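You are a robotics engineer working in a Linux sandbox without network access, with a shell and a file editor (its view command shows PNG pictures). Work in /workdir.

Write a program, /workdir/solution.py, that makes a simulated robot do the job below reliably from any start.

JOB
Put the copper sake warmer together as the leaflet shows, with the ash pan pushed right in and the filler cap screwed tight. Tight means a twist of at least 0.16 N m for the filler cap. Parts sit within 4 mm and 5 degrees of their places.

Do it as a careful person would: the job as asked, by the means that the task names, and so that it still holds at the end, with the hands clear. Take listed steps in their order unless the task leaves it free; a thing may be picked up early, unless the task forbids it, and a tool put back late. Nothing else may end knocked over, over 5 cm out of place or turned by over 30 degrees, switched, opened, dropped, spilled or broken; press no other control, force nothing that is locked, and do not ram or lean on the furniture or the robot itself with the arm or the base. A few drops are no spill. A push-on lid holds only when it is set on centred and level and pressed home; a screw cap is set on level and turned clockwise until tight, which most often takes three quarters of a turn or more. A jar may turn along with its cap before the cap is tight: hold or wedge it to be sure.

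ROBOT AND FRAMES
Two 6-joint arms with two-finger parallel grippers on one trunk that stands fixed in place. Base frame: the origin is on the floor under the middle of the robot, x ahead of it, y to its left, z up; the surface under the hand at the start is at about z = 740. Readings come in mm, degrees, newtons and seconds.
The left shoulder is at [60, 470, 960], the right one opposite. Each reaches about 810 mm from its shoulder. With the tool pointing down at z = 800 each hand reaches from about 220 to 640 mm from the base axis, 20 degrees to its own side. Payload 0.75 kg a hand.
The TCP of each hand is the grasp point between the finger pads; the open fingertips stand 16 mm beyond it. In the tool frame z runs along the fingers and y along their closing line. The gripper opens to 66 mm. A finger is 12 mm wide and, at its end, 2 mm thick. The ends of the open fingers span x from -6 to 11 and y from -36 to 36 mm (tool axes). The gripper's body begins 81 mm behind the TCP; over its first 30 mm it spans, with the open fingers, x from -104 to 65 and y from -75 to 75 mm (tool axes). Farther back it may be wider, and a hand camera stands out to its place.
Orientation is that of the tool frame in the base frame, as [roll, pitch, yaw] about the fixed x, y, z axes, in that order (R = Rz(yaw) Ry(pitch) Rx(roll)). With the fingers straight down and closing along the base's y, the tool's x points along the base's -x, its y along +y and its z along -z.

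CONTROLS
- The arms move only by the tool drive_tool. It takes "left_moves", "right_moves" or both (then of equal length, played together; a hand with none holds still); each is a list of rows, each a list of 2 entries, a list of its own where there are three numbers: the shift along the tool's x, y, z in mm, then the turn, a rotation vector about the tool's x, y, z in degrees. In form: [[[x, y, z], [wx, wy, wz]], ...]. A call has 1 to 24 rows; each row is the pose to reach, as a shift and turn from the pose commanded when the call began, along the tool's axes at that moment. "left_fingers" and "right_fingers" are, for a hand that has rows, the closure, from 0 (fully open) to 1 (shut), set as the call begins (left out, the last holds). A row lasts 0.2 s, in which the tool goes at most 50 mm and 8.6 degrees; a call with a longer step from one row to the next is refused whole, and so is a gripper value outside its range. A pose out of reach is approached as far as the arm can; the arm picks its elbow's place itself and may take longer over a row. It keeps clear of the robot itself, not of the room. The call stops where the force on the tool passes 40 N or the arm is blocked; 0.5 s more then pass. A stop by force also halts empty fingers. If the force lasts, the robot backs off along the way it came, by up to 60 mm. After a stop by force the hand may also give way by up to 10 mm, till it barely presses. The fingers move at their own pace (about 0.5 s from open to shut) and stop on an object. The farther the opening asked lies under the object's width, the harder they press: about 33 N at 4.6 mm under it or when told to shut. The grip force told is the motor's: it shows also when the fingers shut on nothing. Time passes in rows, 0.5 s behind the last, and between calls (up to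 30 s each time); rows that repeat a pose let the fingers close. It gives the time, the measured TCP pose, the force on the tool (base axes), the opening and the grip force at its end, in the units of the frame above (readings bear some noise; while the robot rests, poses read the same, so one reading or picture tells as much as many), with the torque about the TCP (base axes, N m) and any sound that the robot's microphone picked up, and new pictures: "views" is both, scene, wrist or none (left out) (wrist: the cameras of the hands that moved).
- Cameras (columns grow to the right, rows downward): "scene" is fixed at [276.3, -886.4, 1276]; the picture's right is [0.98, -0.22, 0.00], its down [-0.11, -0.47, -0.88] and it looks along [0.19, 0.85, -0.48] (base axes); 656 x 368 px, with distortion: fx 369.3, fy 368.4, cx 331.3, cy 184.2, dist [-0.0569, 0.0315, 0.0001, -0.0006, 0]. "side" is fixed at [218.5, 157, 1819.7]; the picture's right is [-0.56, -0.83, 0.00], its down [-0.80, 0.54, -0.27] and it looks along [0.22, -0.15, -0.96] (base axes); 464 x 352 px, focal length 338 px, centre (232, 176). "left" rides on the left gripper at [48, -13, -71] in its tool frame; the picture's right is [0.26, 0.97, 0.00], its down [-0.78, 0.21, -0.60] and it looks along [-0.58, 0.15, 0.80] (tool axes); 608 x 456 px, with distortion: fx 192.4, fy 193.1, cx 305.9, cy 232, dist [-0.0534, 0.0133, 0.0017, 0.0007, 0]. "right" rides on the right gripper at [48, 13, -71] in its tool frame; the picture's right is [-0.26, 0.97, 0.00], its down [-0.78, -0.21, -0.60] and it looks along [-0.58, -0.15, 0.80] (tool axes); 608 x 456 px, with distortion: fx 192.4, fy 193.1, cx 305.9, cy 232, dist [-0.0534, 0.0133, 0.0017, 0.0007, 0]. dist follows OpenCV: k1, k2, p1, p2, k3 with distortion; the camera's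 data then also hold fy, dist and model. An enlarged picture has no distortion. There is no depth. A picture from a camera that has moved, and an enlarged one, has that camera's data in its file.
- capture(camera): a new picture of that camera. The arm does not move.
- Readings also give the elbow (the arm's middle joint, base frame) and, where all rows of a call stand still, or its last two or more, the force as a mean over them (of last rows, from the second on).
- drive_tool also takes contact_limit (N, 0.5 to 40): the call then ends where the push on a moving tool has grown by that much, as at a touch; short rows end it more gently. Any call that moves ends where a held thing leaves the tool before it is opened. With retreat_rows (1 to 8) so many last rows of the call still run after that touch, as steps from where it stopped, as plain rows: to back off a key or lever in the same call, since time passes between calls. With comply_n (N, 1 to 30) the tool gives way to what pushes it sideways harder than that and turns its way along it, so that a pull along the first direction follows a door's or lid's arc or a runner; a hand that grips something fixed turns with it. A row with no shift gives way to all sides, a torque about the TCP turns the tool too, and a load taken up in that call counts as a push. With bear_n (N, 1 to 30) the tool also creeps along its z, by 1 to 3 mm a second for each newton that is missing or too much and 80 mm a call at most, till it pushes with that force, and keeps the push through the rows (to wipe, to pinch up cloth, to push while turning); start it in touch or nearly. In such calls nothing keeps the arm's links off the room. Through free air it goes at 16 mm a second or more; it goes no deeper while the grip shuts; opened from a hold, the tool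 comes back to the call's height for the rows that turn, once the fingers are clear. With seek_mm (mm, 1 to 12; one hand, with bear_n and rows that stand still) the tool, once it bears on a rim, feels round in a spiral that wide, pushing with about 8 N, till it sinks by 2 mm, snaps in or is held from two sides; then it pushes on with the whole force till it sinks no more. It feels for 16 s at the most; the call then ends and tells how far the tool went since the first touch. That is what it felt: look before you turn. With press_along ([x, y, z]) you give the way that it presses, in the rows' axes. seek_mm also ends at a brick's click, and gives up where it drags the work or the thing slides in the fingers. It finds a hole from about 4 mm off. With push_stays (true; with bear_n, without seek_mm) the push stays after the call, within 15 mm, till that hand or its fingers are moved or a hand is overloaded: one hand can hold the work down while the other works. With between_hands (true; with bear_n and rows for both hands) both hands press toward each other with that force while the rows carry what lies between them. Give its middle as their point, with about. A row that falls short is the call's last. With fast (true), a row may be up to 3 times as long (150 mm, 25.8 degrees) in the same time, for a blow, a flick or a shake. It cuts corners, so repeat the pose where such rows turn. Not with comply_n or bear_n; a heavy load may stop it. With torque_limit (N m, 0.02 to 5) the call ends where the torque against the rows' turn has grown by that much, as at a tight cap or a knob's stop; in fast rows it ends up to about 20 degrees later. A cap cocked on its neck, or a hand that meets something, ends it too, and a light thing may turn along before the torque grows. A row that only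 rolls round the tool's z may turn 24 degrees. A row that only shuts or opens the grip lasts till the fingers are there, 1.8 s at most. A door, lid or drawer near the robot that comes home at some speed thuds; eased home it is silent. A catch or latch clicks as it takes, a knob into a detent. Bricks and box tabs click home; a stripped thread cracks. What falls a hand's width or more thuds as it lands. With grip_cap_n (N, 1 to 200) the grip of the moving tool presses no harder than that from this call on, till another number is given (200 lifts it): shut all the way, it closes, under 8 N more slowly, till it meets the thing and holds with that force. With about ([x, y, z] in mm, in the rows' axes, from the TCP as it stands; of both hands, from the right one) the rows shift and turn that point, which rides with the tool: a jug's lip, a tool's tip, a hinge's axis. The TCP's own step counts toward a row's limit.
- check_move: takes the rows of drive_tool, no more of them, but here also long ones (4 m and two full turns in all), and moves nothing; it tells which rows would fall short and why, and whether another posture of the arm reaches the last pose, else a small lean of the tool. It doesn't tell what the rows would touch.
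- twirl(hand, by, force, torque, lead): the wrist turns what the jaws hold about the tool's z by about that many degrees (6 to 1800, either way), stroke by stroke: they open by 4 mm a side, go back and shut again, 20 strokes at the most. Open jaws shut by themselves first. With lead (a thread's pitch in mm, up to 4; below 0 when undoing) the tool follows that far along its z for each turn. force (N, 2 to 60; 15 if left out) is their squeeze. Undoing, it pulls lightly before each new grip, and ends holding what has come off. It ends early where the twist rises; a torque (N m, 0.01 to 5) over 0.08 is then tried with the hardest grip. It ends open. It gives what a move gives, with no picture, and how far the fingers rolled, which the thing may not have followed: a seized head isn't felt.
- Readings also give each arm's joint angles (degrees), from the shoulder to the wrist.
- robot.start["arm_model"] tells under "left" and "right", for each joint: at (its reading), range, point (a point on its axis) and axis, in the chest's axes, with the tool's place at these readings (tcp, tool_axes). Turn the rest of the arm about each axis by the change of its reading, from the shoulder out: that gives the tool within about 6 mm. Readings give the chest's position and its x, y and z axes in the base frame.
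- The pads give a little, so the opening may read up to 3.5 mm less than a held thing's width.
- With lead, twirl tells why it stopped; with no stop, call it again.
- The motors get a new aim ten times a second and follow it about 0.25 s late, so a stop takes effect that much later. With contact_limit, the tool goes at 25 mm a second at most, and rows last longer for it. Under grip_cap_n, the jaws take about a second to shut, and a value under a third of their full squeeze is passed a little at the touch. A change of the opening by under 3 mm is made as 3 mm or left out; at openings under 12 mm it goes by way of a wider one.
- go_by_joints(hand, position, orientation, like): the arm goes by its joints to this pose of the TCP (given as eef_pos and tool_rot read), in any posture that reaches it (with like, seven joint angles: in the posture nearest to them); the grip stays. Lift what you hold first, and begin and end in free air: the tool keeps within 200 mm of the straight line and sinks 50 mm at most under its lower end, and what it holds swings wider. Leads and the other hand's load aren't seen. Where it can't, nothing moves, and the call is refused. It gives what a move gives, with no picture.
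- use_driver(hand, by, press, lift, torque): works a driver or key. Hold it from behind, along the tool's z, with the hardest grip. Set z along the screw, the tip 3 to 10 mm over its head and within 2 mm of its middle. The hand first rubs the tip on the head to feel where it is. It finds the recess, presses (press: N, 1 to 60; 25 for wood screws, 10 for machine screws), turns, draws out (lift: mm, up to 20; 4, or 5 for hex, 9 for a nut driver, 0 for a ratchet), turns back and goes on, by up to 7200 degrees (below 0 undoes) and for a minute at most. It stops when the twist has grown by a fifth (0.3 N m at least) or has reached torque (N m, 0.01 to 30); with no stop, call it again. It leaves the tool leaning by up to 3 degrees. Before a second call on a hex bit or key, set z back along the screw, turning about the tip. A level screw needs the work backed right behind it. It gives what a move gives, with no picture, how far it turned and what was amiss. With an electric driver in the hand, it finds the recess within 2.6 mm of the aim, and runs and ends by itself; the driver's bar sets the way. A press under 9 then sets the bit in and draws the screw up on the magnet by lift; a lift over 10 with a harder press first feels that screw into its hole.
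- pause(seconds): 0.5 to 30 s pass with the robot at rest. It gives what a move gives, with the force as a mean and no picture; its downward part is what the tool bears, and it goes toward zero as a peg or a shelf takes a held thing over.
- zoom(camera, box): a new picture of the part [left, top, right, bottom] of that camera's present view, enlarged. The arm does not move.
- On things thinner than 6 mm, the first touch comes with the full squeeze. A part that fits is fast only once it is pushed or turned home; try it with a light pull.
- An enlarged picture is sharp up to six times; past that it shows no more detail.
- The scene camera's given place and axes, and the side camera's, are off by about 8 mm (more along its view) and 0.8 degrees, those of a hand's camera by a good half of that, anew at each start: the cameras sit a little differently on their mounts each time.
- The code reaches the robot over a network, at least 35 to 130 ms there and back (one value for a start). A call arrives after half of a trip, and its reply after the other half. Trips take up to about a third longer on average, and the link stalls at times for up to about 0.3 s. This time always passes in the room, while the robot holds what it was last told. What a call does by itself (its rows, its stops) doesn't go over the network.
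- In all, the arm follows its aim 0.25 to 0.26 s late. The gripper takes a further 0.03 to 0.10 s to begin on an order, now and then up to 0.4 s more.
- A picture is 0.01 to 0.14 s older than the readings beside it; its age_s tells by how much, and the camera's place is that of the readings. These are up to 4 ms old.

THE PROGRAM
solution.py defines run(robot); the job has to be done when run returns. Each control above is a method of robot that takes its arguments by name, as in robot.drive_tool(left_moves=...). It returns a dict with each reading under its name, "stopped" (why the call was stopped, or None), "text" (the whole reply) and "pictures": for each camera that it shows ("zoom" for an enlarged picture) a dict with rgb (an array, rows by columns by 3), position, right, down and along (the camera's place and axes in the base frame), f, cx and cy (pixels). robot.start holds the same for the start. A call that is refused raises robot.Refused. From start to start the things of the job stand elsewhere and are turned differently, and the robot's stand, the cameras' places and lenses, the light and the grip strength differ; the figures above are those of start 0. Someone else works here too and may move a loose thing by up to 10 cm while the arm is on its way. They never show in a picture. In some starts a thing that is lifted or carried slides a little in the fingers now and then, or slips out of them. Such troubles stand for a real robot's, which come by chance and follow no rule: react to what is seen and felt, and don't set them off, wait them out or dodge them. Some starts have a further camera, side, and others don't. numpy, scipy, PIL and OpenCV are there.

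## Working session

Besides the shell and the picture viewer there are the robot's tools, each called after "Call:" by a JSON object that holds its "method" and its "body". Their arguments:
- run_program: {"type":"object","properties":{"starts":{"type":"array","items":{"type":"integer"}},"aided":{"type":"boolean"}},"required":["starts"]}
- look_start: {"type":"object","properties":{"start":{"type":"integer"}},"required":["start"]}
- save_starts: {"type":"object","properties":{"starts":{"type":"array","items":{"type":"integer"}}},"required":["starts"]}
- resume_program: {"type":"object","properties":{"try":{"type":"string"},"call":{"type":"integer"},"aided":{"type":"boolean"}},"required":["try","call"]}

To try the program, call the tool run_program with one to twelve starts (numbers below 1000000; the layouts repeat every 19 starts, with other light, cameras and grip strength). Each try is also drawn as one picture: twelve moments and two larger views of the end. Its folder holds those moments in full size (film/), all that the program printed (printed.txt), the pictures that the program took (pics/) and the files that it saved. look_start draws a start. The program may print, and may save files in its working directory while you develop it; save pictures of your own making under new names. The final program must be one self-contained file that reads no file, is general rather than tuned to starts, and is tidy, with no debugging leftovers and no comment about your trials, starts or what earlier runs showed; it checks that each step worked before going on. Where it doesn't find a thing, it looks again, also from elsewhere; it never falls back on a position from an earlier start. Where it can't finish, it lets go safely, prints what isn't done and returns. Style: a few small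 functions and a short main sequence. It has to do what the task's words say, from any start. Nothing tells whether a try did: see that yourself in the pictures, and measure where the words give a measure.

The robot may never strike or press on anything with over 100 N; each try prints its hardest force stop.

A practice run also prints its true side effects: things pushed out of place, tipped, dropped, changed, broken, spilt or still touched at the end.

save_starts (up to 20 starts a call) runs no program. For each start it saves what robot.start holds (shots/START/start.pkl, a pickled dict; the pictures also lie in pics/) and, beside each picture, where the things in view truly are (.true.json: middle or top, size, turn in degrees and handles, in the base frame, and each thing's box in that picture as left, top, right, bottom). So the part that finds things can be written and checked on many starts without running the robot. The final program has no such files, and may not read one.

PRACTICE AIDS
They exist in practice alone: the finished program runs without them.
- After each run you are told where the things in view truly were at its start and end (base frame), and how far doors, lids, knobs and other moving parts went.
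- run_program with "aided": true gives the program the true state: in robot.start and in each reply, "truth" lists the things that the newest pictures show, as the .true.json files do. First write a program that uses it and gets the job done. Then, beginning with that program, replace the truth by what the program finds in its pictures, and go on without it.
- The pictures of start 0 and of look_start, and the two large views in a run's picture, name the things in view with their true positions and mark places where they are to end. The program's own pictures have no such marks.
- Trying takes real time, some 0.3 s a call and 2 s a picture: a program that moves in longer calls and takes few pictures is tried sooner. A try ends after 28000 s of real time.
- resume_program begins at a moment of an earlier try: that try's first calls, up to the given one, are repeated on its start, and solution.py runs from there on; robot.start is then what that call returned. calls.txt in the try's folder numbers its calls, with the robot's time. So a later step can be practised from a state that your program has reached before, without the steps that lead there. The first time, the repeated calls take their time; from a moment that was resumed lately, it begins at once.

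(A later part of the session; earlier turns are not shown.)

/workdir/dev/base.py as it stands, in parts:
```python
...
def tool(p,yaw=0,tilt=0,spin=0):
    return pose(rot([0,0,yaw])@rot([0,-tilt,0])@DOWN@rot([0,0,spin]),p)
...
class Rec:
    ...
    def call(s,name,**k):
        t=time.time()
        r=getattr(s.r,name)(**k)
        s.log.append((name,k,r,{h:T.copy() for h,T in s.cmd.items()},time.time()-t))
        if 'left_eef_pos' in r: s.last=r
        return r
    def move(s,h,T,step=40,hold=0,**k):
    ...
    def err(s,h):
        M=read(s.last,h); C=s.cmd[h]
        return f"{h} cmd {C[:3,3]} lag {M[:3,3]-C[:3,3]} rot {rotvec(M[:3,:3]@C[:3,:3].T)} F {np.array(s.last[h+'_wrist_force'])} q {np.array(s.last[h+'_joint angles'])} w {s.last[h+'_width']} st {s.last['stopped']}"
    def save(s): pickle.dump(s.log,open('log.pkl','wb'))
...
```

```bash
cd /workdir; cat dev/vis.py; cat dev/models.py
```

```text
import numpy as np, cv2
from scipy.spatial import ConvexHull
from scipy.spatial.transform import Rotation
inv=np.linalg.inv; norm=np.linalg.norm
def rot(v): return Rotation.from_rotvec(np.radians(v)).as_matrix()
def rotvec(R): return np.degrees(Rotation.from_matrix(R[:3,:3]).as_rotvec())
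def pose(p=(0,0,0),w=(0,0,0)):
    T=np.eye(4); T[:3,:3]=rot(w); T[:3,3]=p; return T
def apply(T,P): return np.asarray(P,float)@T[:3,:3].T+T[:3,3]
def nudge(d): return pose(d[:3],d[3:])
def gap(A,B):
    D=inv(A)@B; return np.r_[D[:3,3],rotvec(D)]

class Shape:
    def __init__(s,step=3.0):
        s.step=step; s.edges=np.zeros((0,6)); s.drums=[]; s.solids=[]; s.corners=np.zeros((0,3))
    def line(s,*pts):
        for a,b in zip(np.array(pts,float),np.array(pts[1:],float)):
            n=int(norm(b-a)/s.step+1.37); t=(np.arange(n)[:,None]+.5)/n
            s.edges=np.vstack([s.edges,np.c_[a+t*(b-a),np.tile((b-a)/norm(b-a),(n,1))]])
        return s
    def ring(s,r,z,x=0,y=0):
        n=max(12,int(2*np.pi*r/s.step+.37)); a=np.arange(n)*2*np.pi/n; c,d=np.cos(a),np.sin(a)
        s.edges=np.vstack([s.edges,np.c_[x+r*c,y+r*d,z+0*a,-d,c,0*a]]); return s
    def rect(s,x0,x1,y0,y1,z): return s.line((x0,y0,z),(x1,y0,z),(x1,y1,z),(x0,y1,z),(x0,y0,z))
    def panel(s,x0,x1,y,z0,z1): return s.line((x0,y,z0),(x1,y,z0),(x1,y,z1),(x0,y,z1),(x0,y,z0))
    def solid(s,pts):
        s.corners=np.vstack([s.corners,pts])
        s.solids.append(np.unique(ConvexHull(pts).equations.round(4),axis=0)); return s
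    def block(s,x0,x1,y0,y1,z0,z1): return s.solid([(x,y,z) for x in(x0,x1) for y in(y0,y1) for z in(z0,z1)])
    def box(s,x0,x1,y0,y1,z0,z1,foot=True):
        for x in(x0,x1):
            for y in(y0,y1): s.line((x,y,z0),(x,y,z1))
        if foot: s.rect(x0,x1,y0,y1,z0)
        return s.rect(x0,x1,y0,y1,z1).block(x0,x1,y0,y1,z0,z1)
    def drum(s,r,z0,z1,x=0,y=0):
        s.drums.append((x,y,r,z0,z1)); a=np.arange(24)*np.pi/12
        return s.solid(np.vstack([np.c_[x+r*np.cos(a),y+r*np.sin(a),z+0*a] for z in(z0,z1)]))
    def outline(s,eye):
        E=[s.edges]
        for x,y,r,z0,z1 in s.drums:
            d=np.hypot(eye[0]-x,eye[1]-y)
            if d>r:
                n=int((z1-z0)/s.step+1.37); z=z0+(np.arange(n)+.5)/n*(z1-z0)
                for a in np.arctan2(eye[1]-y,eye[0]-x)+np.array([1,-1])*np.arccos(r/d):
                    E.append(np.c_[x+r*np.cos(a)+0*z,y+r*np.sin(a)+0*z,z,0*z,0*z,1+0*z])
        return np.vstack(E)
    def hides(s,P,eye,margin=-0.15):
        out=np.zeros(len(P),bool)
        for planes in s.solids:
            a=P@planes[:,:3].T+planes[:,3]-margin; b=planes[:,:3]@eye+planes[:,3]-margin
            t=a/(a-b+1e-12)
            enter=np.where(a>0,np.where(b>0,2,t),0).max(1); leave=np.where((b>0)&(a<=0),t,1).min(1)
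            out|=enter<leave
        return out

class View:
    def __init__(s,p):
        s.rgb=p['rgb']; s.p=p
        s.f=np.array([p['f'],p.get('fy',p['f'])]); s.c=np.array([p['cx'],p['cy']]); s.k=p.get('dist',np.zeros(5))
        u,_,vt=np.linalg.svd(np.c_[p['right'],p['down'],p['along']])
        s.T=pose(p['position']); s.T[:3,:3]=u@vt
        s.size=np.array(s.rgb.shape[1::-1])
        s.tone=cv2.GaussianBlur(np.log(s.rgb.astype(np.float32)+25),(0,0),0.8)
    def pixels(s,P):
        z=np.maximum(P[...,2],1); x,y=P[...,0]/z,P[...,1]/z
        k1,k2,p1,p2,_=s.k; r=x*x+y*y; g=1+k1*r+k2*r*r
        return np.stack([x*g+2*p1*x*y+p2*(r+2*x*x),y*g+p1*(r+2*y*y)+2*p2*x*y],-1)*s.f+s.c
    def sample(s,img,U):
        U=U.astype(np.float32)
        return cv2.remap(img,U[...,0],U[...,1],cv2.INTER_LINEAR,borderMode=cv2.BORDER_REPLICATE)
def visible(view,shape,T,others=()):
    eye=inv(T)[:3,3]; E=shape.outline(eye); P=apply(T,E[:,:3]); U=view.pixels(P)
    ok=(P[:,2]>15)&(U>3).all(1)&(U<view.size-4).all(1)
    ok[ok]&=~shape.hides(E[ok,:3],eye)
    for o,To,m in others:
        Ti=inv(To); ok[ok]&=~o.hides(apply(Ti,P[ok]),Ti[:3,3],m)
    return E,ok
def normals(view,E,T):
    U=view.pixels(apply(T,E[:,:3])); t=view.pixels(apply(T,E[:,:3]+.1*E[:,3:]))-U
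    t/=norm(t,axis=1)[:,None]+1e-9
    return U,t[:,::-1]*[1,-1],t
def profiles(view,U,n,t,R):
    s=np.arange(-R-2,R+3)[None,:,None]
    pr=sum(view.sample(view.tone,U[:,None]+s*n[:,None]+k*t[:,None]) for k in(-1.5,0,1.5))/3
    return norm(pr[:,2:]-pr[:,:-2],axis=2)/2
def peaks(g,R,sigma):
    m=g[:,1:-1]; a,b=g[:,:-2],g[:,2:]
    top=(m>=a)&(m>b)
    at=np.arange(-R,R+1)+np.where(top,.5*(a-b)/np.minimum(a-2*m+b,-1e-9),0)
    w=top*m**2/(m**2+0.035**2)
    return at,w
def fit(views,shape,T,sd,others=(),scales=(8,5,3,2,1.2,.8,.6),prior=None):
    T0=T if prior is None else prior; W=np.diag(1/np.array(sd,float)**2); info={}
    for sg in scales:
        H=W.copy(); b=W@gap(T,T0); data=[]; good=tot=0
        for v in views:
            E,ok=visible(v,shape,T,others); E=E[ok]
            if not len(E): continue
            U,n,t=normals(v,E,T); R=int(2.5*sg)+2
            at,w=peaks(profiles(v,U,n,t,R),R,sg)
            J=np.stack([((v.pixels(apply(T@nudge(d),E[:,:3]))-U)*n).sum(1)/.01 for d in np.eye(6)*.01],1)
            data.append((at,w,J))
        if not data: return T,dict(score=0,n=0)
        d=np.zeros(6)
        for it in range(4):
            Hh=H.copy(); bb=b.copy(); good=[]
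            for at,w,J in data:
                r=at-(J@d)[:,None]; k=w*np.exp(-.5*(r/sg)**2); S=k.sum(1)
                tgt=(k*at).sum(1)/(S+1e-9); wt=S/(S+.25)/(sg*sg*4)
                Hh+=J.T@(J*wt[:,None]); bb+=J.T@(wt*tgt); good.append((w*np.exp(-.5*(r/1.0)**2)).max(1))
            d=np.linalg.solve(Hh,bb)
        T=T@nudge(d)
    good=np.concatenate(good)
    return T,dict(score=good.mean(),n=len(good),sd=np.sqrt(np.diag(inv(Hh))),H=Hh)
def slide(view,shape,T,R,others=(),blur=2.0):
    E,ok=visible(view,shape,T,others); E=E[ok]
    if len(E)<5: return T
    U,n,t=normals(view,E,T)
    g=cv2.GaussianBlur(view.tone,(0,0),blur); gx=cv2.Sobel(g,-1,1,0)/8; gy=cv2.Sobel(g,-1,0,1)/8
    a=(gx*gx-gy*gy).sum(2); b=2*(gx*gy).sum(2); m=(gx*gx+gy*gy).sum(2)+0.015**2
    F=np.pad(np.dstack([a/m,b/m]),((R,R),(R,R),(0,0))); S=np.zeros((2*R+1,2*R+1),np.float32)
    for (x,y),(c,d) in zip(U.round().astype(int),n): S+=F[y:y+2*R+1,x:x+2*R+1]@np.float32([c*c-d*d,2*c*d])
    y,x=np.unravel_index(S.argmax(),S.shape)
    u=(U.mean(0)-view.c)/view.f; a=np.r_[u,1]; b=np.r_[u+np.array([x-R,y-R])/view.f,1]
    w=np.cross(a/norm(a),b/norm(b))
    return pose(w=np.degrees(w))@T
def draw(view,items,others=(),k=1,gain=0.6):
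    im=(255*(view.rgb[:,:,::-1]/255.)**gain).astype(np.uint8); im=cv2.resize(im,None,fx=k,fy=k,interpolation=cv2.INTER_CUBIC)
    for shape,T in items:
        E,ok=visible(view,shape,T,others); U=view.pixels(apply(T,E[ok,:3]))
        for u in (U+.5)*k-.5: cv2.circle(im,tuple((u*16).round().astype(int)),12,(0,255,0),-1,cv2.LINE_AA,4)
    return im
from vis import *
D=dict(
body=dict(L=125,W=70,H=122,bx0=-12.5,bx1=116.6,by=62,hx=-72,hr=28.7,lx=22,ly=50,lr=3.5,s0=-108,s1=-37,sz0=8,sz1=35,nx=164,nr=11.5,cr=16,cz0=117,cz1=121,p0=18,p1=88,pz0=45,pz1=82,nz=137),
pan=dict(w=34.5,y1=73.5,y0=-23,h=25,t=3,pw=40,pt=3,pz0=0,ph=31,hw=6.5,hy=-73.5,hz0=3,hz1=27),
pot=dict(r=28,ri=23.2,h=76,r0=27.3),
briq=dict(r=22,h=46,hr=2.8,R=12.5),
grill=dict(a=27,b=56,h=64,z0=54,ia=19,ib=44,lx=22,ly=50,lr=2.75),
cover=dict(a=69,b=66.5,z0=7,z1=10.7,x1=-32.5,x2=32.5,hy=24,hr=24.6,tx=37,ty=-35.3,tr=3,k0=-43,k1=-1,ky0=-35.5,ky1=-22,kh=34),
beaker=dict(r=24,ri=20.5,h=116),
lid=dict(r=25,z0=7,z1=11,rt=23,zt=13,kr=7,kz=27,kt=6,h=29),
cap=dict(r=15.5,zt=16.5,rt=13.5,h=18.5),
therm=dict(r=18,z0=69,z1=82,rt=16,h=84,sr=2.2),
)
def body(L,W,H,bx0,bx1,by,hx,hr,lx,ly,lr,s0,s1,sz0,sz1,nx,nr,cr,cz0,cz1,p0,p1,pz0,pz1,nz):
    s=Shape(4).box(-L,L,-W,W,0,H,False).rect(bx0,bx1,-by,by,H).ring(hr,H,hx).panel(s0,s1,-W,sz0,sz1).panel(p0,p1,-W,pz0,pz1)
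    for x in(-lx,lx):
        for y in(-ly,ly): s.ring(lr,H,hx+x,y)
    return s.drum(nr,cz1,nz-1,nx).ring(nr-1,nz,nx).drum(cr,cz0,cz1,nx).ring(cr,cz0,nx).ring(cr,cz1,nx).block(L,nx+13,-12,12,70,95)
def pan(w,y1,y0,h,t,pw,pt,pz0,ph,hw,hy,hz0,hz1):
    return Shape().box(-w,w,y0,y1,0,h).rect(t-w,w-t,y0+t,y1-t,h).box(-pw,pw,y0-pt,y0,pz0,ph).box(-hw,hw,hy,y0-pt,hz0,hz1)
def pot(r,ri,h,r0): return Shape().drum(r,0,h).ring(r,h-.7).ring(ri,h).ring(r0,0)
def briq(r,h,hr,R): return Shape().drum(r,0,h).ring(r,h).ring(r,0).ring(hr,h)
def grill(a,b,h,z0,ia,ib,lx,ly,lr):
    s=Shape().box(-a,a,-b,b,z0,h).rect(-ia,ia,-ib,ib,h)
    for x in(-lx,lx):
        for y in(-ly,ly): s.drum(lr,0,z0,x,y).ring(lr,0,x,y)
    return s
def cover(a,b,z0,z1,x1,x2,hy,hr,tx,ty,tr,k0,k1,ky0,ky1,kh):
    return Shape().box(-a,a,-b,b,z0,z1).ring(hr,z1,x1,hy).ring(hr,z1,x2,hy).ring(tr,z1,tx,ty).box(k0,k1,ky0,ky1,z1,kh)
def beaker(r,ri,h): return Shape().drum(r,0,h).ring(r,h-.5).ring(ri,h).ring(r,0.5)
def lid(r,z0,z1,rt,zt,kr,kz,kt,h): return Shape(2).drum(r,z0,z1).ring(r,z0).ring(r,z1).ring(rt,zt).drum(kr,zt,kz).ring(kr,zt).ring(kt,h)
def cap(r,zt,rt,h): return Shape(2).drum(r,0,zt).ring(r,0).ring(r,zt).ring(rt,h)
def therm(r,z0,z1,rt,h,sr): return Shape(2).drum(r,z0,z1).ring(r,z0).ring(r,z1).ring(rt,h).drum(sr,45,z0)
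def make(n,d=None): return globals()[n](**(d or D[n]))
```

View /workdir/start0/pics/000_scene.png

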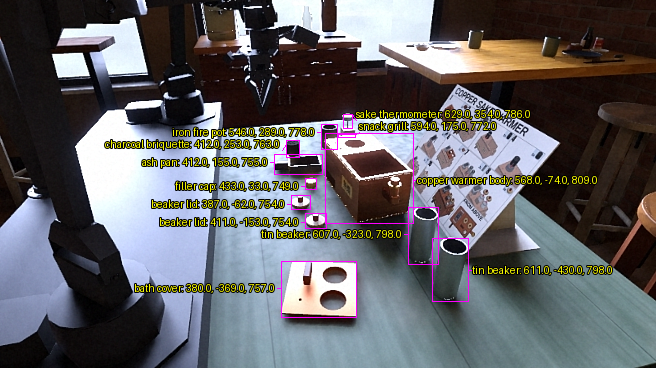

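View /workdir/start0/pics/000_left.png

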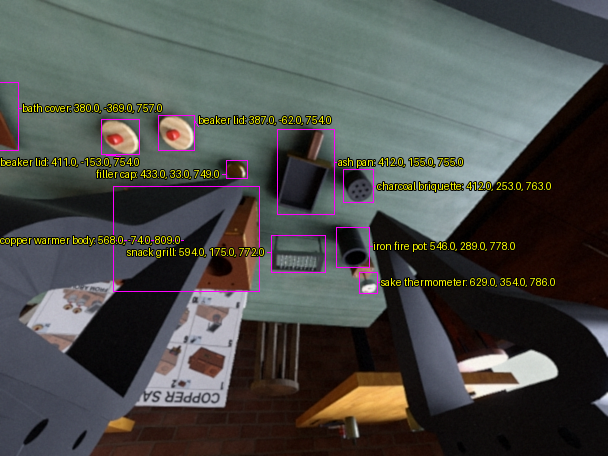

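```bash
cd /workdir; ls runs/004_start0 runs/006_start0 runs/006_start0/film; python3 -c "
import pickle,numpy as np
L=pickle.load(open('runs/004_start0/log.pkl','rb'))
for e in L[3:6]:
    r=e[2]
    print(e[0],{k:v for k,v in r.items() if k not in('pictures','text','truth')})
    for n,p in r.get('pictures',{}).items(): print(n,{k:v for k,v in p.items() if k!='rgb'})
print(L[0][2]['arm_model'])
T=pickle.load(open('truth19.pkl','rb'))
for t in T[0]: print(t)
"; cat dev/mont.py
```

```text
runs/004_start0:
beak1.png
beak2.png
body1.png
body2.png
body3.png
body4.png
body5.png
body6.png
briq1.png
calls.txt
cap1.png
cover1.png
cover2.png
cover3.png
film
film.png
grill1.png
grill2.png
grill3.png
lid1.png
log.pkl
neck1.png
pan1.png
pan2.png
pan3.png
pics
pot1.png
pot2.png
printed.txt
solution.py
th1.png
th2.png

runs/006_start0:
calls.txt
film
film.png
log.pkl
pics
printed.txt
solution.py

runs/006_start0/film:
00_0s.png
01_5s.png
02_5s.png
03_12s.png
04_17s.png
05_23s.png
06_23s.png
07_29s.png
08_34s.png
09_36s.png
10_36s.png
11_37s.png
drive_tool {'stopped': None, 'clock': 3.9, 'left_eef_pos': [424.7, 156.6, 961.9], 'left_tool_rot': [179.7, -0.2, -179.9], 'left_wrist_force': [-10.3, 9.4, -2.3], 'left_wrist_torque': [0.22, 0.19, 0.04], 'left_width': 65.9, 'left_grasp_force': 0.0, 'left_joint angles': [40.7, 26.0, 0.0, 72.0, 0.0, 82.3, 40.7], 'left_elbow': [200.1, 348.9, 1204.0], 'right_eef_pos': [330.6, -349.8, 1048.7], 'right_tool_rot': [179.8, -0.7, -180.0], 'right_wrist_force': [7.9, 3.3, 3.7], 'right_wrist_torque': [-0.2, 0.19, 0.01], 'right_width': 65.9, 'right_grasp_force': 0.1, 'right_joint angles': [23.6, -11.5, 0.0, 104.9, 0.4, 87.2, 23.6], 'right_elbow': [59.0, -470.9, 1266.0], "left joints allow a turn about the tool's z of": [210.0, -130.0], 'chest position': [-0.1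, 0.1, 960.2], 'chest axes': [[1.0, 0.0, 0.0], [0.0, 1.0, 0.0], [0.0, 0.0, 1.0]]}
drive_tool {'stopped': None, 'clock': 5.1, 'left_eef_pos': [428.4, 152.5, 876.4], 'left_tool_rot': [-179.6, 0.4, -179.9], 'left_wrist_force': [1.2, -1.7, 4.1], 'left_wrist_torque': [0.26, 0.13, -0.05], 'left_width': 65.9, 'left_grasp_force': 0.2, 'left_joint angles': [40.7, 31.0, 0.0, 80.5, 0.1, 68.0, 40.7], 'left_elbow': [216.1, 335.9, 1185.8], 'right_eef_pos': [330.5, -349.8, 1048.6], 'right_tool_rot': [179.8, -0.7, -180.0], 'right_wrist_force': [6.8, 3.9, 2.7], 'right_wrist_torque': [-0.19, 0.2, -0.04], 'right_width': 65.9, 'right_grasp_force': 0.1, 'right_joint angles': [23.6, -11.5, 0.0, 104.9, 0.4, 87.2, 23.6], 'right_elbow': [59.0, -470.9, 1266.0], "left joints allow a turn about the tool's z of": [210.0, -130.0], 'chest position': [-0.1, 0.1, 960.2], 'chest axes': [[1.0, 0.0, 0.0], [0.0, 1.0, 0.0], [0.0, 0.0, 1.0]]}
capture {'stopped': None, 'taken': ''}
left {'position': array([381.3, 141. , 947.5]), 'right': array([-0.2569,  0.9664, -0.0086]), 'down': array([0.7713, 0.2104, 0.6006]), 'along': array([ 0.5822,  0.1477, -0.7995]), 'f': 192.4, 'cx': 305.9, 'cy': 232.0, 'fy': 193.1, 'dist': array([-0.0534,  0.0133,  0.0017,  0.0007,  0.    ]), 'model': 'radial', 'age_s': 0.111}
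{'left': {'at': [51.74, 15.39, 0.0, 76.44, 0.02, 89.02, 51.41], 'range': [[-175.0, 175.0], [-104.0, 70.0], [0.0, 0.0], [2.0, 178.0], [-175.0, 175.0], [-105.0, 126.0], [-175.0, 175.0]], 'point': [[60.0, 470.0, -48.0], [60.0, 470.0, 0.0], [60.0, 470.0, 0.0], [144.9, 362.4, 273.4], [268.7, 205.4, 267.1], [330.5, 127.0, 263.9], [329.6, 128.2, 159.1]], 'axis': [[0.0, 0.0, -1.0], [0.7852, 0.6193, 0.0], [0.0, 0.0, 0.0], [0.7852, 0.6193, 0.0], [-0.619, 0.7848, 0.0319], [0.7852, 0.6193, -0.0003], [0.0095, -0.0115, 0.9999]], 'slides': [False, False, False, False, False, False, False], 'tcp': [328.7, 129.3, 64.1], 'tool_axes': [[-1.0, 0.0048, 0.0087], [0.0049, 0.9999, 0.0115], [-0.0087, 0.0115, -0.9999]]}, 'right': {'at': [50.06, 5.37, 0.0, 82.73, 0.01, 92.75, 49.83], 'range': [[-175.0, 175.0], [-104.0, 70.0], [0.0, 0.0], [2.0, 178.0], [-175.0, 175.0], [-105.0, 126.0], [-175.0, 175.0]], 'point': [[60.0, -470.0, -48.1], [60.0, -470.0, 0.0], [60.0, -470.0, 0.0], [116.1, -403.0, 293.1], [244.4, -249.8, 299.8], [308.6, -173.2, 303.1], [307.6, -174.3, 198.4]], 'axis': [[0.0, 0.0, 1.0], [-0.7667, 0.642, 0.0], [0.0, 0.0, 0.0], [-0.7667, 0.642, 0.0], [0.6417, 0.7662, 0.0332], [-0.7667, 0.642, 0.0001], [-0.0095, -0.0112, -0.9999]], 'slides': [False, False, False, False, False, False, False], 'tcp': [306.8, -175.4, 103.4], 'tool_axes': [[-1.0, -0.0031, 0.0087], [-0.0032, 0.9999, -0.0112], [-0.0087, -0.0112, -0.9999]]}}
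{'name': 'copper warmer body', 'centre': [568.0, -74.0, 809.0], 'size': [305.0, 140.0, 138.0], 'yaw': -84.0, 'tilt': 0, 'foot_top_z': [740.0, 878.0], 'box': [113, 186, 259, 291]}
{'name': 'ash pan', 'centre': [412.0, 155.0, 755.0], 'size': [80.0, 147.0, 31.0], 'yaw': -95.0, 'tilt': 0, 'foot_top_z': [740.0, 771.0], 'box': [277, 129, 334, 214]}
{'name': 'iron fire pot', 'centre': [546.0, 289.0, 778.0], 'size': [56.0, 56.0, 76.0], 'yaw': -104.0, 'tilt': 0, 'foot_top_z': [740.0, 816.0], 'box': [336, 227, 369, 267]}
{'name': 'charcoal briquette', 'centre': [412.0, 253.0, 763.0], 'size': [44.0, 44.0, 46.0], 'yaw': -69.0, 'tilt': 0, 'foot_top_z': [740.0, 786.0], 'box': [343, 169, 373, 202]}
{'name': 'snack grill', 'centre': [594.0, 175.0, 772.0], 'size': [54.0, 112.0, 64.0], 'yaw': 5.0, 'tilt': 0, 'foot_top_z': [740.0, 804.0], 'box': [271, 235, 325, 272]}
{'name': 'bath cover', 'centre': [380.0, -369.0, 757.0], 'size': [138.0, 134.0, 34.0], 'yaw': -106.0, 'tilt': 0, 'foot_top_z': [740.0, 774.0], 'box': [-15, 82, 18, 150]}
{'name': 'tin beaker', 'centre': [607.0, -323.0, 798.0], 'size': [48.0, 48.0, 116.0], 'yaw': -64.0, 'tilt': 0, 'foot_top_z': [740.0, 856.0]}
{'name': 'beaker lid', 'centre': [387.0, -62.0, 754.0], 'size': [50.0, 50.0, 29.0], 'yaw': -103.0, 'tilt': 0, 'foot_top_z': [740.0, 769.0], 'box': [158, 115, 194, 150]}
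{'name': 'tin beaker', 'centre': [611.0, -430.0, 798.0], 'size': [48.0, 48.0, 116.0], 'yaw': -95.0, 'tilt': 0, 'foot_top_z': [740.0, 856.0]}
{'name': 'beaker lid', 'centre': [411.0, -153.0, 754.0], 'size': [50.0, 50.0, 29.0], 'yaw': -59.0, 'tilt': 0, 'foot_top_z': [740.0, 769.0], 'box': [101, 119, 139, 154]}
{'name': 'sake thermometer', 'centre': [629.0, 354.0, 786.0], 'size': [36.0, 36.0, 84.0], 'yaw': -90.0, 'tilt': 2, 'foot_top_z': [743.0, 829.0], 'box': [359, 272, 377, 293]}
{'name': 'filler cap', 'centre': [433.0, 33.0, 749.0], 'size': [32.0, 32.0, 19.0], 'yaw': -89.0, 'tilt': 0, 'foot_top_z': [740.0, 759.0], 'box': [226, 160, 247, 178]}
import cv2,numpy as np,sys
def mont(ims,out,cols=3,size=(608,456),names=None):
    r=[]
    for k,i in enumerate(ims):
        s=min(size[0]/i.shape[1],size[1]/i.shape[0]); i=cv2.resize(i,None,fx=s,fy=s,interpolation=cv2.INTER_AREA if s<1 else cv2.INTER_CUBIC)
        c=np.zeros((size[1],size[0],3),np.uint8); i=i[:size[1],:size[0]]; c[:i.shape[0],:i.shape[1]]=i
        if names is not None: cv2.putText(c,str(names[k]),(4,16),0,0.55,(0,255,255),1,cv2.LINE_AA)
        r.append(c)
    while len(r)%cols: r.append(r[0]*0)
    cv2.imwrite(out,np.vstack([np.hstack(r[i:i+cols]) for i in range(0,len(r),cols)]))
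if __name__=='__main__':
    mont([cv2.imread(f) for f in sys.argv[3:]],sys.argv[1],int(sys.argv[2]),names=[f.split('/')[-1] for f in sys.argv[3:]])
```

```bash
cd /workdir/runs/004_start0; python3 ../../dev/mont.py /tmp/a.png 2 grill1.png grill2.png grill3.png pot1.png
```

```text
(no output)
```

View /tmp/a.png

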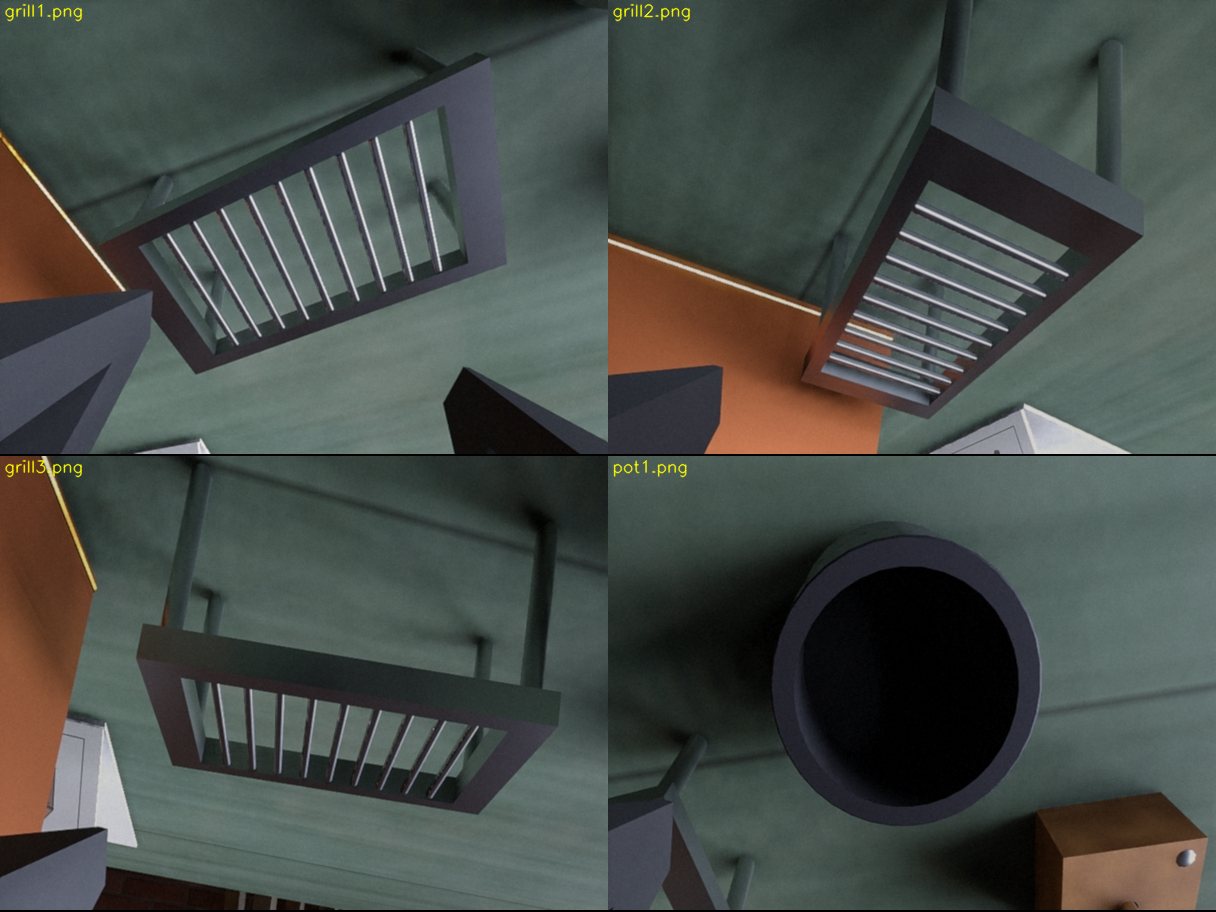

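View /workdir/runs/006_start0/film.png

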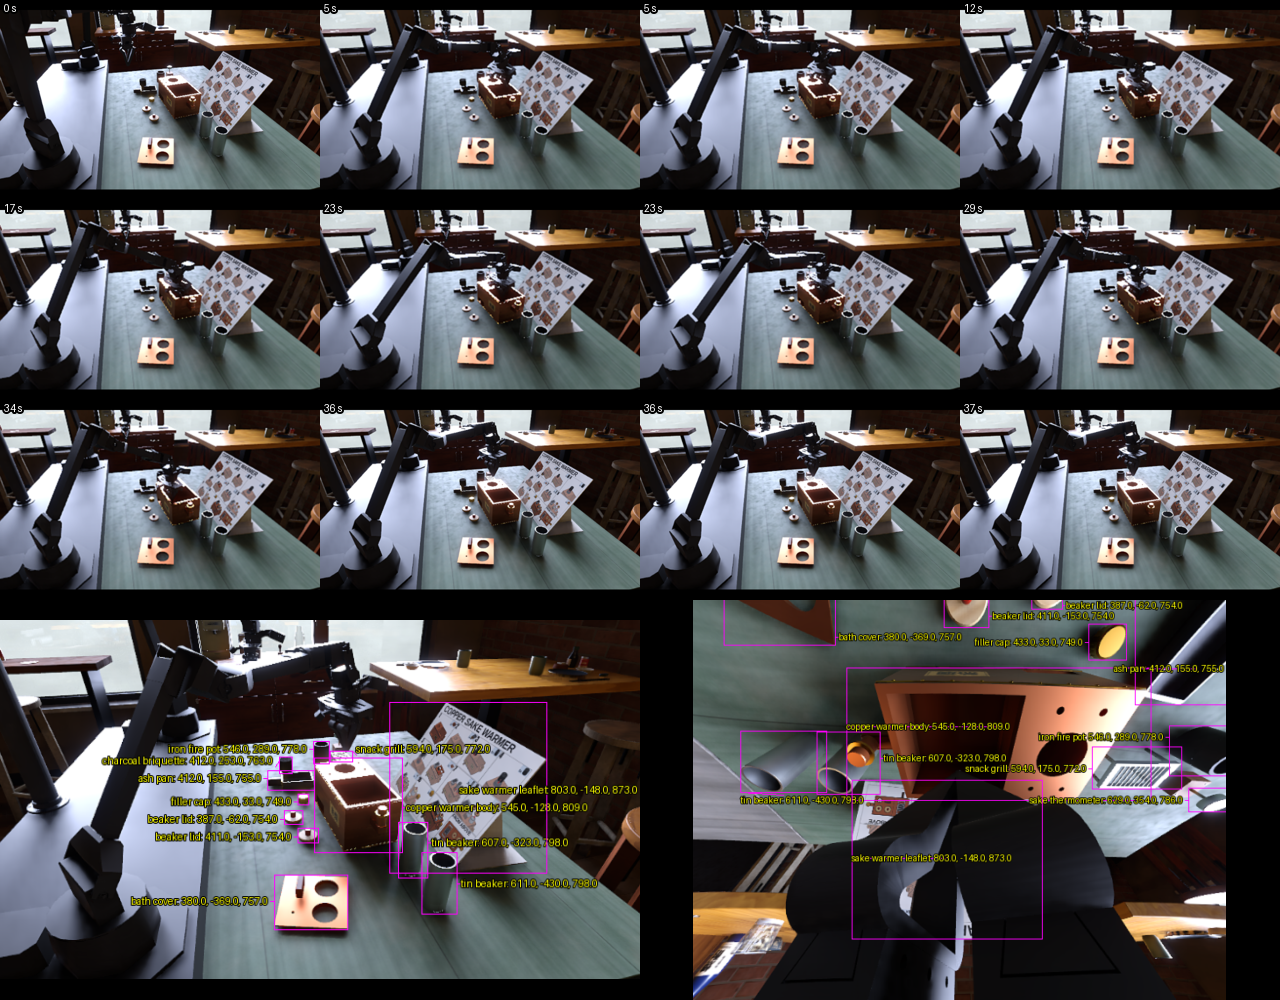

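```bash
cd /workdir; cat > solution.py <<'E'
import sys; sys.path.insert(0,'/workdir/dev')
from base import *
def run(robot):
    R=Rec(robot); rng=np.random.default_rng(1)
    for h,o,sg in(('left','right',1),('right','left',-1)):
        R.move(o,tool([330,-sg*470,1050],0,0))
        sh=np.array([60,470*sg,960])
        n=0
        while n<26:
            p=np.array([rng.uniform(300,580),sg*rng.uniform(-100,420),rng.uniform(940,1060)])
            az=np.degrees(np.arctan2(*(p-sh)[1::-1]))
            T=tool(p,az*rng.uniform(0,1)+rng.uniform(-25,25),rng.uniform(-5,45),rng.uniform(-50,50))
            W=p-200*T[:3,2]
            if not 330<np.linalg.norm(W-sh)<590 or np.hypot(*(W-sh)[:2])<200 or W[0]<200: continue
            n+=1
            r=R.move(h,T,hold=2,views='wrist')
            if n%2: R.call('zoom',camera=h,box=[0,0,608,228])
            R.call('zoom',camera=h,box=[20,0,314,220]); R.call('zoom',camera=h,box=[294,0,588,220])
            print(R.err(h))
    R.save()
E

```

```text
(no output)
```

Call:
{"method": "run_program", "body": {"starts": [0,1,2], "aided": true}}

```text
start 0: the program ran to its end; ended at 147 s after 184 calls; force stops 0; side effects: none; picture: runs/007_start0/film.png
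truly, at the start (base frame, mm): copper warmer body middle [568.0, -74.0, 809.0], turned -84.0 degrees; ash pan middle [412.0, 155.0, 755.0], turned -95.0 degrees; iron fire pot middle [546.0, 289.0, 778.0], turned -104.0 degrees; charcoal briquette middle [412.0, 253.0, 763.0], turned -69.0 degrees; snack grill middle [594.0, 175.0, 772.0], turned 5.0 degrees; bath cover middle [380.0, -369.0, 757.0], turned -106.0 degrees; tin beaker middle [607.0, -323.0, 798.0], turned -64.0 degrees; beaker lid middle [387.0, -62.0, 754.0], turned -103.0 degrees; tin beaker middle [611.0, -430.0, 798.0], turned -95.0 degrees; beaker lid middle [411.0, -153.0, 754.0], turned -59.0 degrees; sake thermometer middle [629.0, 354.0, 786.0], turned -90.0 degrees; filler cap middle [433.0, 33.0, 749.0], turned -89.0 degrees
truly, at the end (base frame, mm): copper warmer body middle [568.0, -74.0, 809.0], turned -84.0 degrees; ash pan middle [412.0, 155.0, 755.0], turned -95.0 degrees; iron fire pot middle [546.0, 289.0, 778.0], turned -104.0 degrees; charcoal briquette middle [412.0, 253.0, 763.0], turned -69.0 degrees; snack grill middle [594.0, 175.0, 772.0], turned 5.0 degrees; bath cover middle [380.0, -369.0, 757.0], turned -106.0 degrees; tin beaker middle [607.0, -323.0, 798.0], turned -64.0 degrees; beaker lid middle [387.0, -62.0, 754.0], turned -103.0 degrees; tin beaker middle [611.0, -430.0, 798.0], turned -95.0 degrees; beaker lid middle [411.0, -153.0, 754.0], turned -59.0 degrees; sake thermometer middle [629.0, 354.0, 786.0], turned -90.0 degrees; filler cap middle [433.0, 33.0, 749.0], turned -89.0 degrees; sake warmer leaflet middle [803.0, -148.0, 873.0], turned -93.0 degrees
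1.1] q [46.4 13.5  0.  84.8 -2.3 77.4 51. ] w 65.9 st None
right cmd [ 377.8 -374.6 1001.8] lag [-1.1  2.8 -2. ] rot [ 0.4  0.8 -0.1] F [7.3 3.6 2.5] q [ 23.3 -13.7   0.  118.4 -11.6  60.4  26.6] w 65.9 st None
right cmd [ 474.5 -159.2  944.4] lag [-2.  -1.3 -0.1] rot [-0.2  0.4 -0.1] F [-5.8 -6.5  1.5] q [ 44.7  16.8   0.   97.6 -32.8  40.3  88.2] w 65.9 st None
right cmd [ 558.7 -245.5  959.3] lag [-1.8  0.7 -0.4] rot [ 0.2  0.1 -0.2] F [-9.8 -5.3 -1. ] q [ 27.5  22.6   0.   82.1 -11.2  50.6  13.4] w 65.9 st None
right cmd [ 493.6 -333.2  982.9] lag [ 0.9  1.8 -6. ] rot [ 0.2  0.9 -0. ] F [10.5  2.3 -1.3] q [ 11.4   0.    0.  117.4  35.4  25.6 -77.9] w 65.9 st None
right cmd [ 433.6 -100.6 1013.7] lag [ 0.7 -0.8  1.5] rot [-0.3  0.1  0.2] F [ -9.4 -11.   -5.1] q [ 50.6  27.2   0.   61.9 -16.3  81.6  74.1] w 65.9 st None
right cmd [ 407.5 -413.5  988.7] lag [ 1.   1.3 -2.7] rot [ 0.6  0.5 -0.1] F [ 7.7  0.7 -0.5] q [  7.1 -10.    0.  117.4   4.9  55.1 -36.1] w 65.9 st None
right cmd [ 380.2 -392.5 1055.4] lag [ 0.9  0.7 -1.9] rot [0.4 0.6 0.1] F [6.8 2.  0. ] q [ 20.  -23.    0.  119.3 -12.7  56.2  -1.5] w 65.9 st None
right cmd [ 390.2 -181.7  988.1] lag [-1.2 -0.4  0.9] rot [0.1 0.1 0.2] F [-7.9 -7.3 -3.6] q [41.2 13.7  0.  85.7 -0.1 77.2 14.2] w 65.9 st None
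right cmd [310.8  52.3 965.2] lag [-0.4 -3.3 -0.1] rot [-0.5  0.1 -0.1] F [-6.5 -8.8  1.3] q [ 61.4  22.6   0.   85.1  14.1  36.  -67.5] w 65.9 st None
right cmd [ 490.8 -128.8  990. ] lag [-0.3 -1.6  0.8] rot [-0.1  0.2 -0.1] F [-9.8 -9.5 -3.6] q [41.2 26.   0.  68.9 -8.8 66.6  2. ] w 65.9 st None
right cmd [ 409.6 -177.3  958.9] lag [ 1.   0.7 -6.1] rot [-0.6  0.9 -0.3] F [9.  9.6 0.6] q [ 44.8  12.8   0.   95.9 -13.   58.1  73.5] w 65.9 st None
right cmd [ 480.  -192.5 1044.4] lag [-2.   0.9 -0.3] rot [ 0.5  0.3 -0.3] F [-10.3  -8.9  -6.3] q [ 38.   22.6   0.   62.9 -10.9  85.4  15.2] w 65.9 st None
right cmd [ 455.7 -198.3  955.8] lag [-0.9  2.  -6.9] rot [-0.5  0.9  0.1] F [11.6  7.5 -0.5] q [35.6 16.5  0.  90.8 -2.3 57.8 50.6] w 65.9 st None
right cmd [539.7 -14.9 960. ] lag [-0.9 -0.1  0.2] rot [ 0.4  0.3 -0.4] F [-13.9 -14.9  -3.8] q [ 47.4  47.3   0.   41.1 -14.6  62.1   9.9] w 65.9 st None
right cmd [ 401.1 -187.9 1051.1] lag [ 2.3  2.8 -5.8] rot [-0.3  0.8  0.1] F [8.4 9.4 1.3] q [ 52.    8.3   0.   87.6 -29.4  74.7  63.4] w 65.9 st None
right cmd [ 502.5 -318.7  972.5] lag [-0.3  1.9  3.2] rot [0.3 0.  0.1] F [-0.3  0.8  4.8] q [ 16.    2.2   0.  112.9  16.3  26.9  17.5] w 65.9 st None

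start 1: the program ran to its end; ended at 135 s after 184 calls; force stops 0; side effects: none; picture: runs/007_start1/film.png
truly, at the start (base frame, mm): copper warmer body middle [631.0, -73.0, 809.0], turned -67.0 degrees; ash pan middle [512.0, 196.0, 755.0], turned -87.0 degrees; iron fire pot middle [527.0, 335.0, 778.0], turned -92.0 degrees; charcoal briquette middle [417.0, 305.0, 763.0], turned -114.0 degrees; snack grill middle [697.0, 223.0, 772.0], turned 25.0 degrees; bath cover middle [433.0, -392.0, 757.0], turned -110.0 degrees; tin beaker middle [618.0, -300.0, 798.0], turned -73.0 degrees; beaker lid middle [346.0, -24.0, 754.0], turned -118.0 degrees; tin beaker middle [629.0, -419.0, 798.0], turned -114.0 degrees; beaker lid middle [356.0, -192.0, 754.0], turned -91.0 degrees; sake thermometer middle [629.0, 354.0, 786.0], turned -90.0 degrees; filler cap middle [427.0, 29.0, 749.0], turned -97.0 degrees
truly, at the end (base frame, mm): copper warmer body middle [631.0, -73.0, 809.0], turned -67.0 degrees; ash pan middle [512.0, 196.0, 755.0], turned -87.0 degrees; iron fire pot middle [527.0, 335.0, 778.0], turned -92.0 degrees; charcoal briquette middle [417.0, 305.0, 763.0], turned -114.0 degrees; snack grill middle [697.0, 223.0, 772.0], turned 25.0 degrees; bath cover middle [433.0, -392.0, 757.0], turned -110.0 degrees; tin beaker middle [618.0, -300.0, 798.0], turned -73.0 degrees; beaker lid middle [346.0, -24.0, 754.0], turned -118.0 degrees; tin beaker middle [629.0, -419.0, 798.0], turned -114.0 degrees; beaker lid middle [356.0, -192.0, 754.0], turned -91.0 degrees; sake thermometer middle [629.0, 354.0, 786.0], turned -90.0 degrees; filler cap middle [427.0, 29.0, 749.0], turned -97.0 degrees
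11.2  2.8] q [46.3 13.8  0.  84.1 -2.1 77.7 50.9] w 66.0 st None
right cmd [ 377.8 -374.6 1001.8] lag [-0.7  2.  -3. ] rot [ 0.4  0.6 -0.1] F [9.7 4.1 3.2] q [ 23.2 -13.6   0.  118.6 -11.8  60.   26.7] w 66.0 st None
right cmd [ 474.5 -159.2  944.4] lag [-3.1 -1.6 -1. ] rot [-0.2  0.6  0.1] F [-8.6 -7.3  0.3] q [ 44.7  16.7   0.   97.9 -32.6  40.1  88. ] w 66.0 st None
right cmd [ 558.7 -245.5  959.3] lag [-2.2 -0.1 -1.9] rot [ 0.2  0.3 -0. ] F [-9.3 -5.6 -1. ] q [ 27.4  22.7   0.   82.3 -10.9  50.5  13. ] w 66.0 st None
right cmd [ 493.6 -333.2  982.9] lag [ 1.2  1.8 -5.8] rot [0.2 0.9 0.4] F [ 9.2  4.1 -1.8] q [ 11.2   0.    0.  117.3  35.7  26.  -78.7] w 66.0 st None
right cmd [ 433.6 -100.6 1013.7] lag [-0.5  0.2 -0.2] rot [-0.1  0.2  0.2] F [-10.  -13.7  -5.2] q [ 50.7  27.2   0.   62.2 -16.1  81.3  74.3] w 66.0 st None
right cmd [ 407.5 -413.5  988.7] lag [-0.7  0.7 -3.1] rot [0.6 0.6 0.1] F [7.4 2.  0.6] q [  6.9 -10.2   0.  117.7   5.1  55.3 -36.6] w 66.0 st None
right cmd [ 380.2 -392.5 1055.4] lag [ 1.3  0.9 -2.1] rot [0.4 0.3 0.1] F [7.9 1.3 0.7] q [ 20.1 -23.1   0.  119.5 -12.9  55.9  -1.3] w 66.0 st None
right cmd [ 390.2 -181.7  988.1] lag [-2.1  0.   0.1] rot [-0.1  0.2  0.2] F [-9.4 -8.8 -3.1] q [41.4 13.8  0.  85.7 -0.1 77.2 14.4] w 66.0 st None
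right cmd [310.8  52.3 965.2] lag [-0.6 -2.2 -1.1] rot [-0.6  0.2 -0.1] F [ -6.7 -11.9  -1.2] q [ 61.4  22.9   0.   84.8  14.1  36.2 -67.3] w 66.0 st None
right cmd [ 490.8 -128.8  990. ] lag [-0.9 -0.9 -1.8] rot [ 0.1  0.5 -0. ] F [-8.3 -8.4 -3.1] q [41.2 26.1  0.  69.2 -8.6 66.2  1.9] w 66.0 st None
right cmd [ 409.6 -177.3  958.9] lag [ 1.1  1.1 -6.7] rot [-0.6  0.8 -0. ] F [ 9.7  9.6 -0.1] q [ 44.8  12.9   0.   96.  -13.2  57.9  73.4] w 66.0 st None
right cmd [ 480.  -192.5 1044.4] lag [-2.6 -0.  -0.7] rot [0.4 0.3 0.1] F [-13.1  -9.2  -6. ] q [ 37.9  22.3   0.   63.5 -10.9  85.   14.8] w 66.0 st None
right cmd [ 455.7 -198.3  955.8] lag [-0.3  1.5 -8.1] rot [-0.3  1.1 -0. ] F [12.5  8.7  1.1] q [35.4 16.6  0.  90.8 -2.1 57.7 50.5] w 66.0 st None
right cmd [539.7 -14.9 960. ] lag [-1.4  0.2 -1.5] rot [ 0.2  0.5 -0.1] F [-15.4 -17.1  -4.4] q [ 47.4  47.4   0.   41.1 -14.4  62.1   9.6] w 66.0 st None
right cmd [ 401.1 -187.9 1051.1] lag [ 0.6  3.1 -6.5] rot [-0.2  0.8  0.3] F [8.5 9.5 2.1] q [ 52.1   8.1   0.   87.9 -29.3  74.6  63.5] w 66.0 st None
right cmd [ 502.5 -318.7  972.5] lag [0.3 1.9 2.1] rot [ 0.4 -0.1 -0.3] F [1.9 1.  5.9] q [ 16.1   2.3   0.  113.1  16.   26.3  18.1] w 66.0 st None

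start 2: the program ran to its end; ended at 146 s after 184 calls; force stops 0; side effects: none; picture: runs/007_start2/film.png
truly, at the start (base frame, mm): copper warmer body middle [563.0, -55.0, 809.0], turned -94.0 degrees; ash pan middle [530.0, 188.0, 755.0], turned -90.0 degrees; iron fire pot middle [527.0, 315.0, 778.0], turned -111.0 degrees; charcoal briquette middle [328.0, 192.0, 763.0], turned -103.0 degrees; snack grill middle [739.0, 222.0, 772.0], turned 12.0 degrees; bath cover middle [452.0, -389.0, 757.0], turned -75.0 degrees; tin beaker middle [588.0, -270.0, 798.0], turned -110.0 degrees; beaker lid middle [352.0, -30.0, 754.0], turned -88.0 degrees; tin beaker middle [632.0, -370.0, 798.0], turned -112.0 degrees; beaker lid middle [346.0, -107.0, 754.0], turned -79.0 degrees; sake thermometer middle [629.0, 354.0, 786.0], turned -90.0 degrees; filler cap middle [413.0, -46.0, 749.0], turned -99.0 degrees
truly, at the end (base frame, mm): copper warmer body middle [563.0, -55.0, 809.0], turned -94.0 degrees; ash pan middle [530.0, 188.0, 755.0], turned -90.0 degrees; iron fire pot middle [527.0, 315.0, 778.0], turned -111.0 degrees; charcoal briquette middle [328.0, 192.0, 763.0], turned -103.0 degrees; snack grill middle [739.0, 222.0, 772.0], turned 12.0 degrees; bath cover middle [452.0, -389.0, 757.0], turned -75.0 degrees; tin beaker middle [588.0, -270.0, 798.0], turned -110.0 degrees; beaker lid middle [352.0, -30.0, 754.0], turned -88.0 degrees; tin beaker middle [632.0, -370.0, 798.0], turned -112.0 degrees; beaker lid middle [346.0, -107.0, 754.0], turned -79.0 degrees; sake thermometer middle [629.0, 354.0, 786.0], turned -90.0 degrees; filler cap middle [413.0, -46.0, 749.0], turned -99.0 degrees; sake warmer leaflet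 middle [829.0, -88.0, 873.0], turned -81.0 degrees
 [46.7 13.7  0.  84.3 -2.6 77.5 51.1] w 66.0 st None
right cmd [ 377.8 -374.6 1001.8] lag [ 1.1  2.2 -3. ] rot [ 0.2  0.7 -0.1] F [8.9 5.1 1.6] q [ 23.2 -13.3   0.  118.2 -11.9  60.1  26.7] w 66.0 st None
right cmd [ 474.5 -159.2  944.4] lag [-2.8 -3.1  1.2] rot [-0.   0.2 -0.2] F [-6.9 -5.9  1.3] q [ 44.7  16.3   0.   98.2 -33.2  39.9  88.8] w 66.0 st None
right cmd [ 558.7 -245.5  959.3] lag [-2.4  0.9  1.5] rot [0.4 0.1 0.1] F [-9.2 -4.  -0.9] q [ 27.5  22.3   0.   82.2 -10.8  50.6  12.9] w 66.0 st None
right cmd [ 493.6 -333.2  982.9] lag [-1.2  2.1 -4.8] rot [ 0.5  0.6 -0.1] F [11.3  1.3 -1.9] q [ 11.5  -0.6   0.  118.   35.8  25.3 -78.1] w 66.0 st None
right cmd [ 433.6 -100.6 1013.7] lag [-1.  -0.3  2.1] rot [-0.2 -0.3  0.3] F [ -9.  -11.4  -4.6] q [ 50.9  26.8   0.   62.4 -16.7  81.3  74.5] w 66.0 st None
right cmd [ 407.5 -413.5  988.7] lag [ 0.4  1.  -1.8] rot [ 0.7  0.5 -0.2] F [ 8.2  1.  -0.4] q [  7.  -10.2   0.  117.4   5.2  55.3 -36.3] w 66.0 st None
right cmd [ 380.2 -392.5 1055.4] lag [-1.2  0.1 -2.7] rot [0.4 0.6 0.1] F [6.3 0.7 0.3] q [ 20.  -23.4   0.  119.7 -12.8  56.2  -1.4] w 66.0 st None
right cmd [ 390.2 -181.7  988.1] lag [-0.4 -2.2  0.3] rot [-0.1 -0.3  0. ] F [-7.5 -6.2 -3.2] q [41.2 13.5  0.  86.1 -0.4 76.7 14.4] w 66.0 st None
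right cmd [310.8  52.3 965.2] lag [ 2.3 -3.7  0.3] rot [-0.5 -0.4 -0.4] F [-5.1 -8.5  1. ] q [ 61.3  22.7   0.   85.   13.5  35.7 -67.1] w 66.0 st None
right cmd [ 490.8 -128.8  990. ] lag [-0.7 -0.7  1.9] rot [0.3 0.1 0.2] F [-10.2  -9.5  -4.2] q [41.2 25.8  0.  69.  -8.5 66.3  1.5] w 66.0 st None
right cmd [ 409.6 -177.3  958.9] lag [ 0.2  1.  -4.7] rot [-0.4  0.8 -0.2] F [ 9.7  9.6 -0.3] q [ 44.8  12.6   0.   96.  -13.1  58.2  73.5] w 66.0 st None
right cmd [ 480.  -192.5 1044.4] lag [-2.2  0.4  1.3] rot [ 0.3  0.1 -0.1] F [-10.4  -9.1  -6.1] q [ 38.   22.5   0.   62.9 -11.2  85.5  15. ] w 66.0 st None
right cmd [ 455.7 -198.3  955.8] lag [ 0.9  2.4 -7.7] rot [-0.5  0.9  0.1] F [11.6  7.9 -0.2] q [35.5 16.9  0.  90.3 -2.3 58.  50.5] w 66.0 st None
right cmd [539.7 -14.9 960. ] lag [ 0.2 -0.6  2.3] rot [ 0.   0.4 -0.2] F [-14.4 -15.7  -3. ] q [ 47.3  47.8   0.   39.8 -14.5  63.2   9.3] w 66.0 st None
right cmd [ 401.1 -187.9 1051.1] lag [ 3.7  1.5 -2.9] rot [-0.3  0.5 -0.1] F [7.4 9.9 1.4] q [ 51.7   8.2   0.   87.2 -29.6  74.9  63.2] w 66.0 st None
right cmd [ 502.5 -318.7  972.5] lag [-0.5  0.2  5.3] rot [ 0.6 -0.2  0. ] F [ 0.7 -0.1  4.9] q [ 15.7   1.9   0.  113.1  16.8  26.8  17.1] w 66.0 st None
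```

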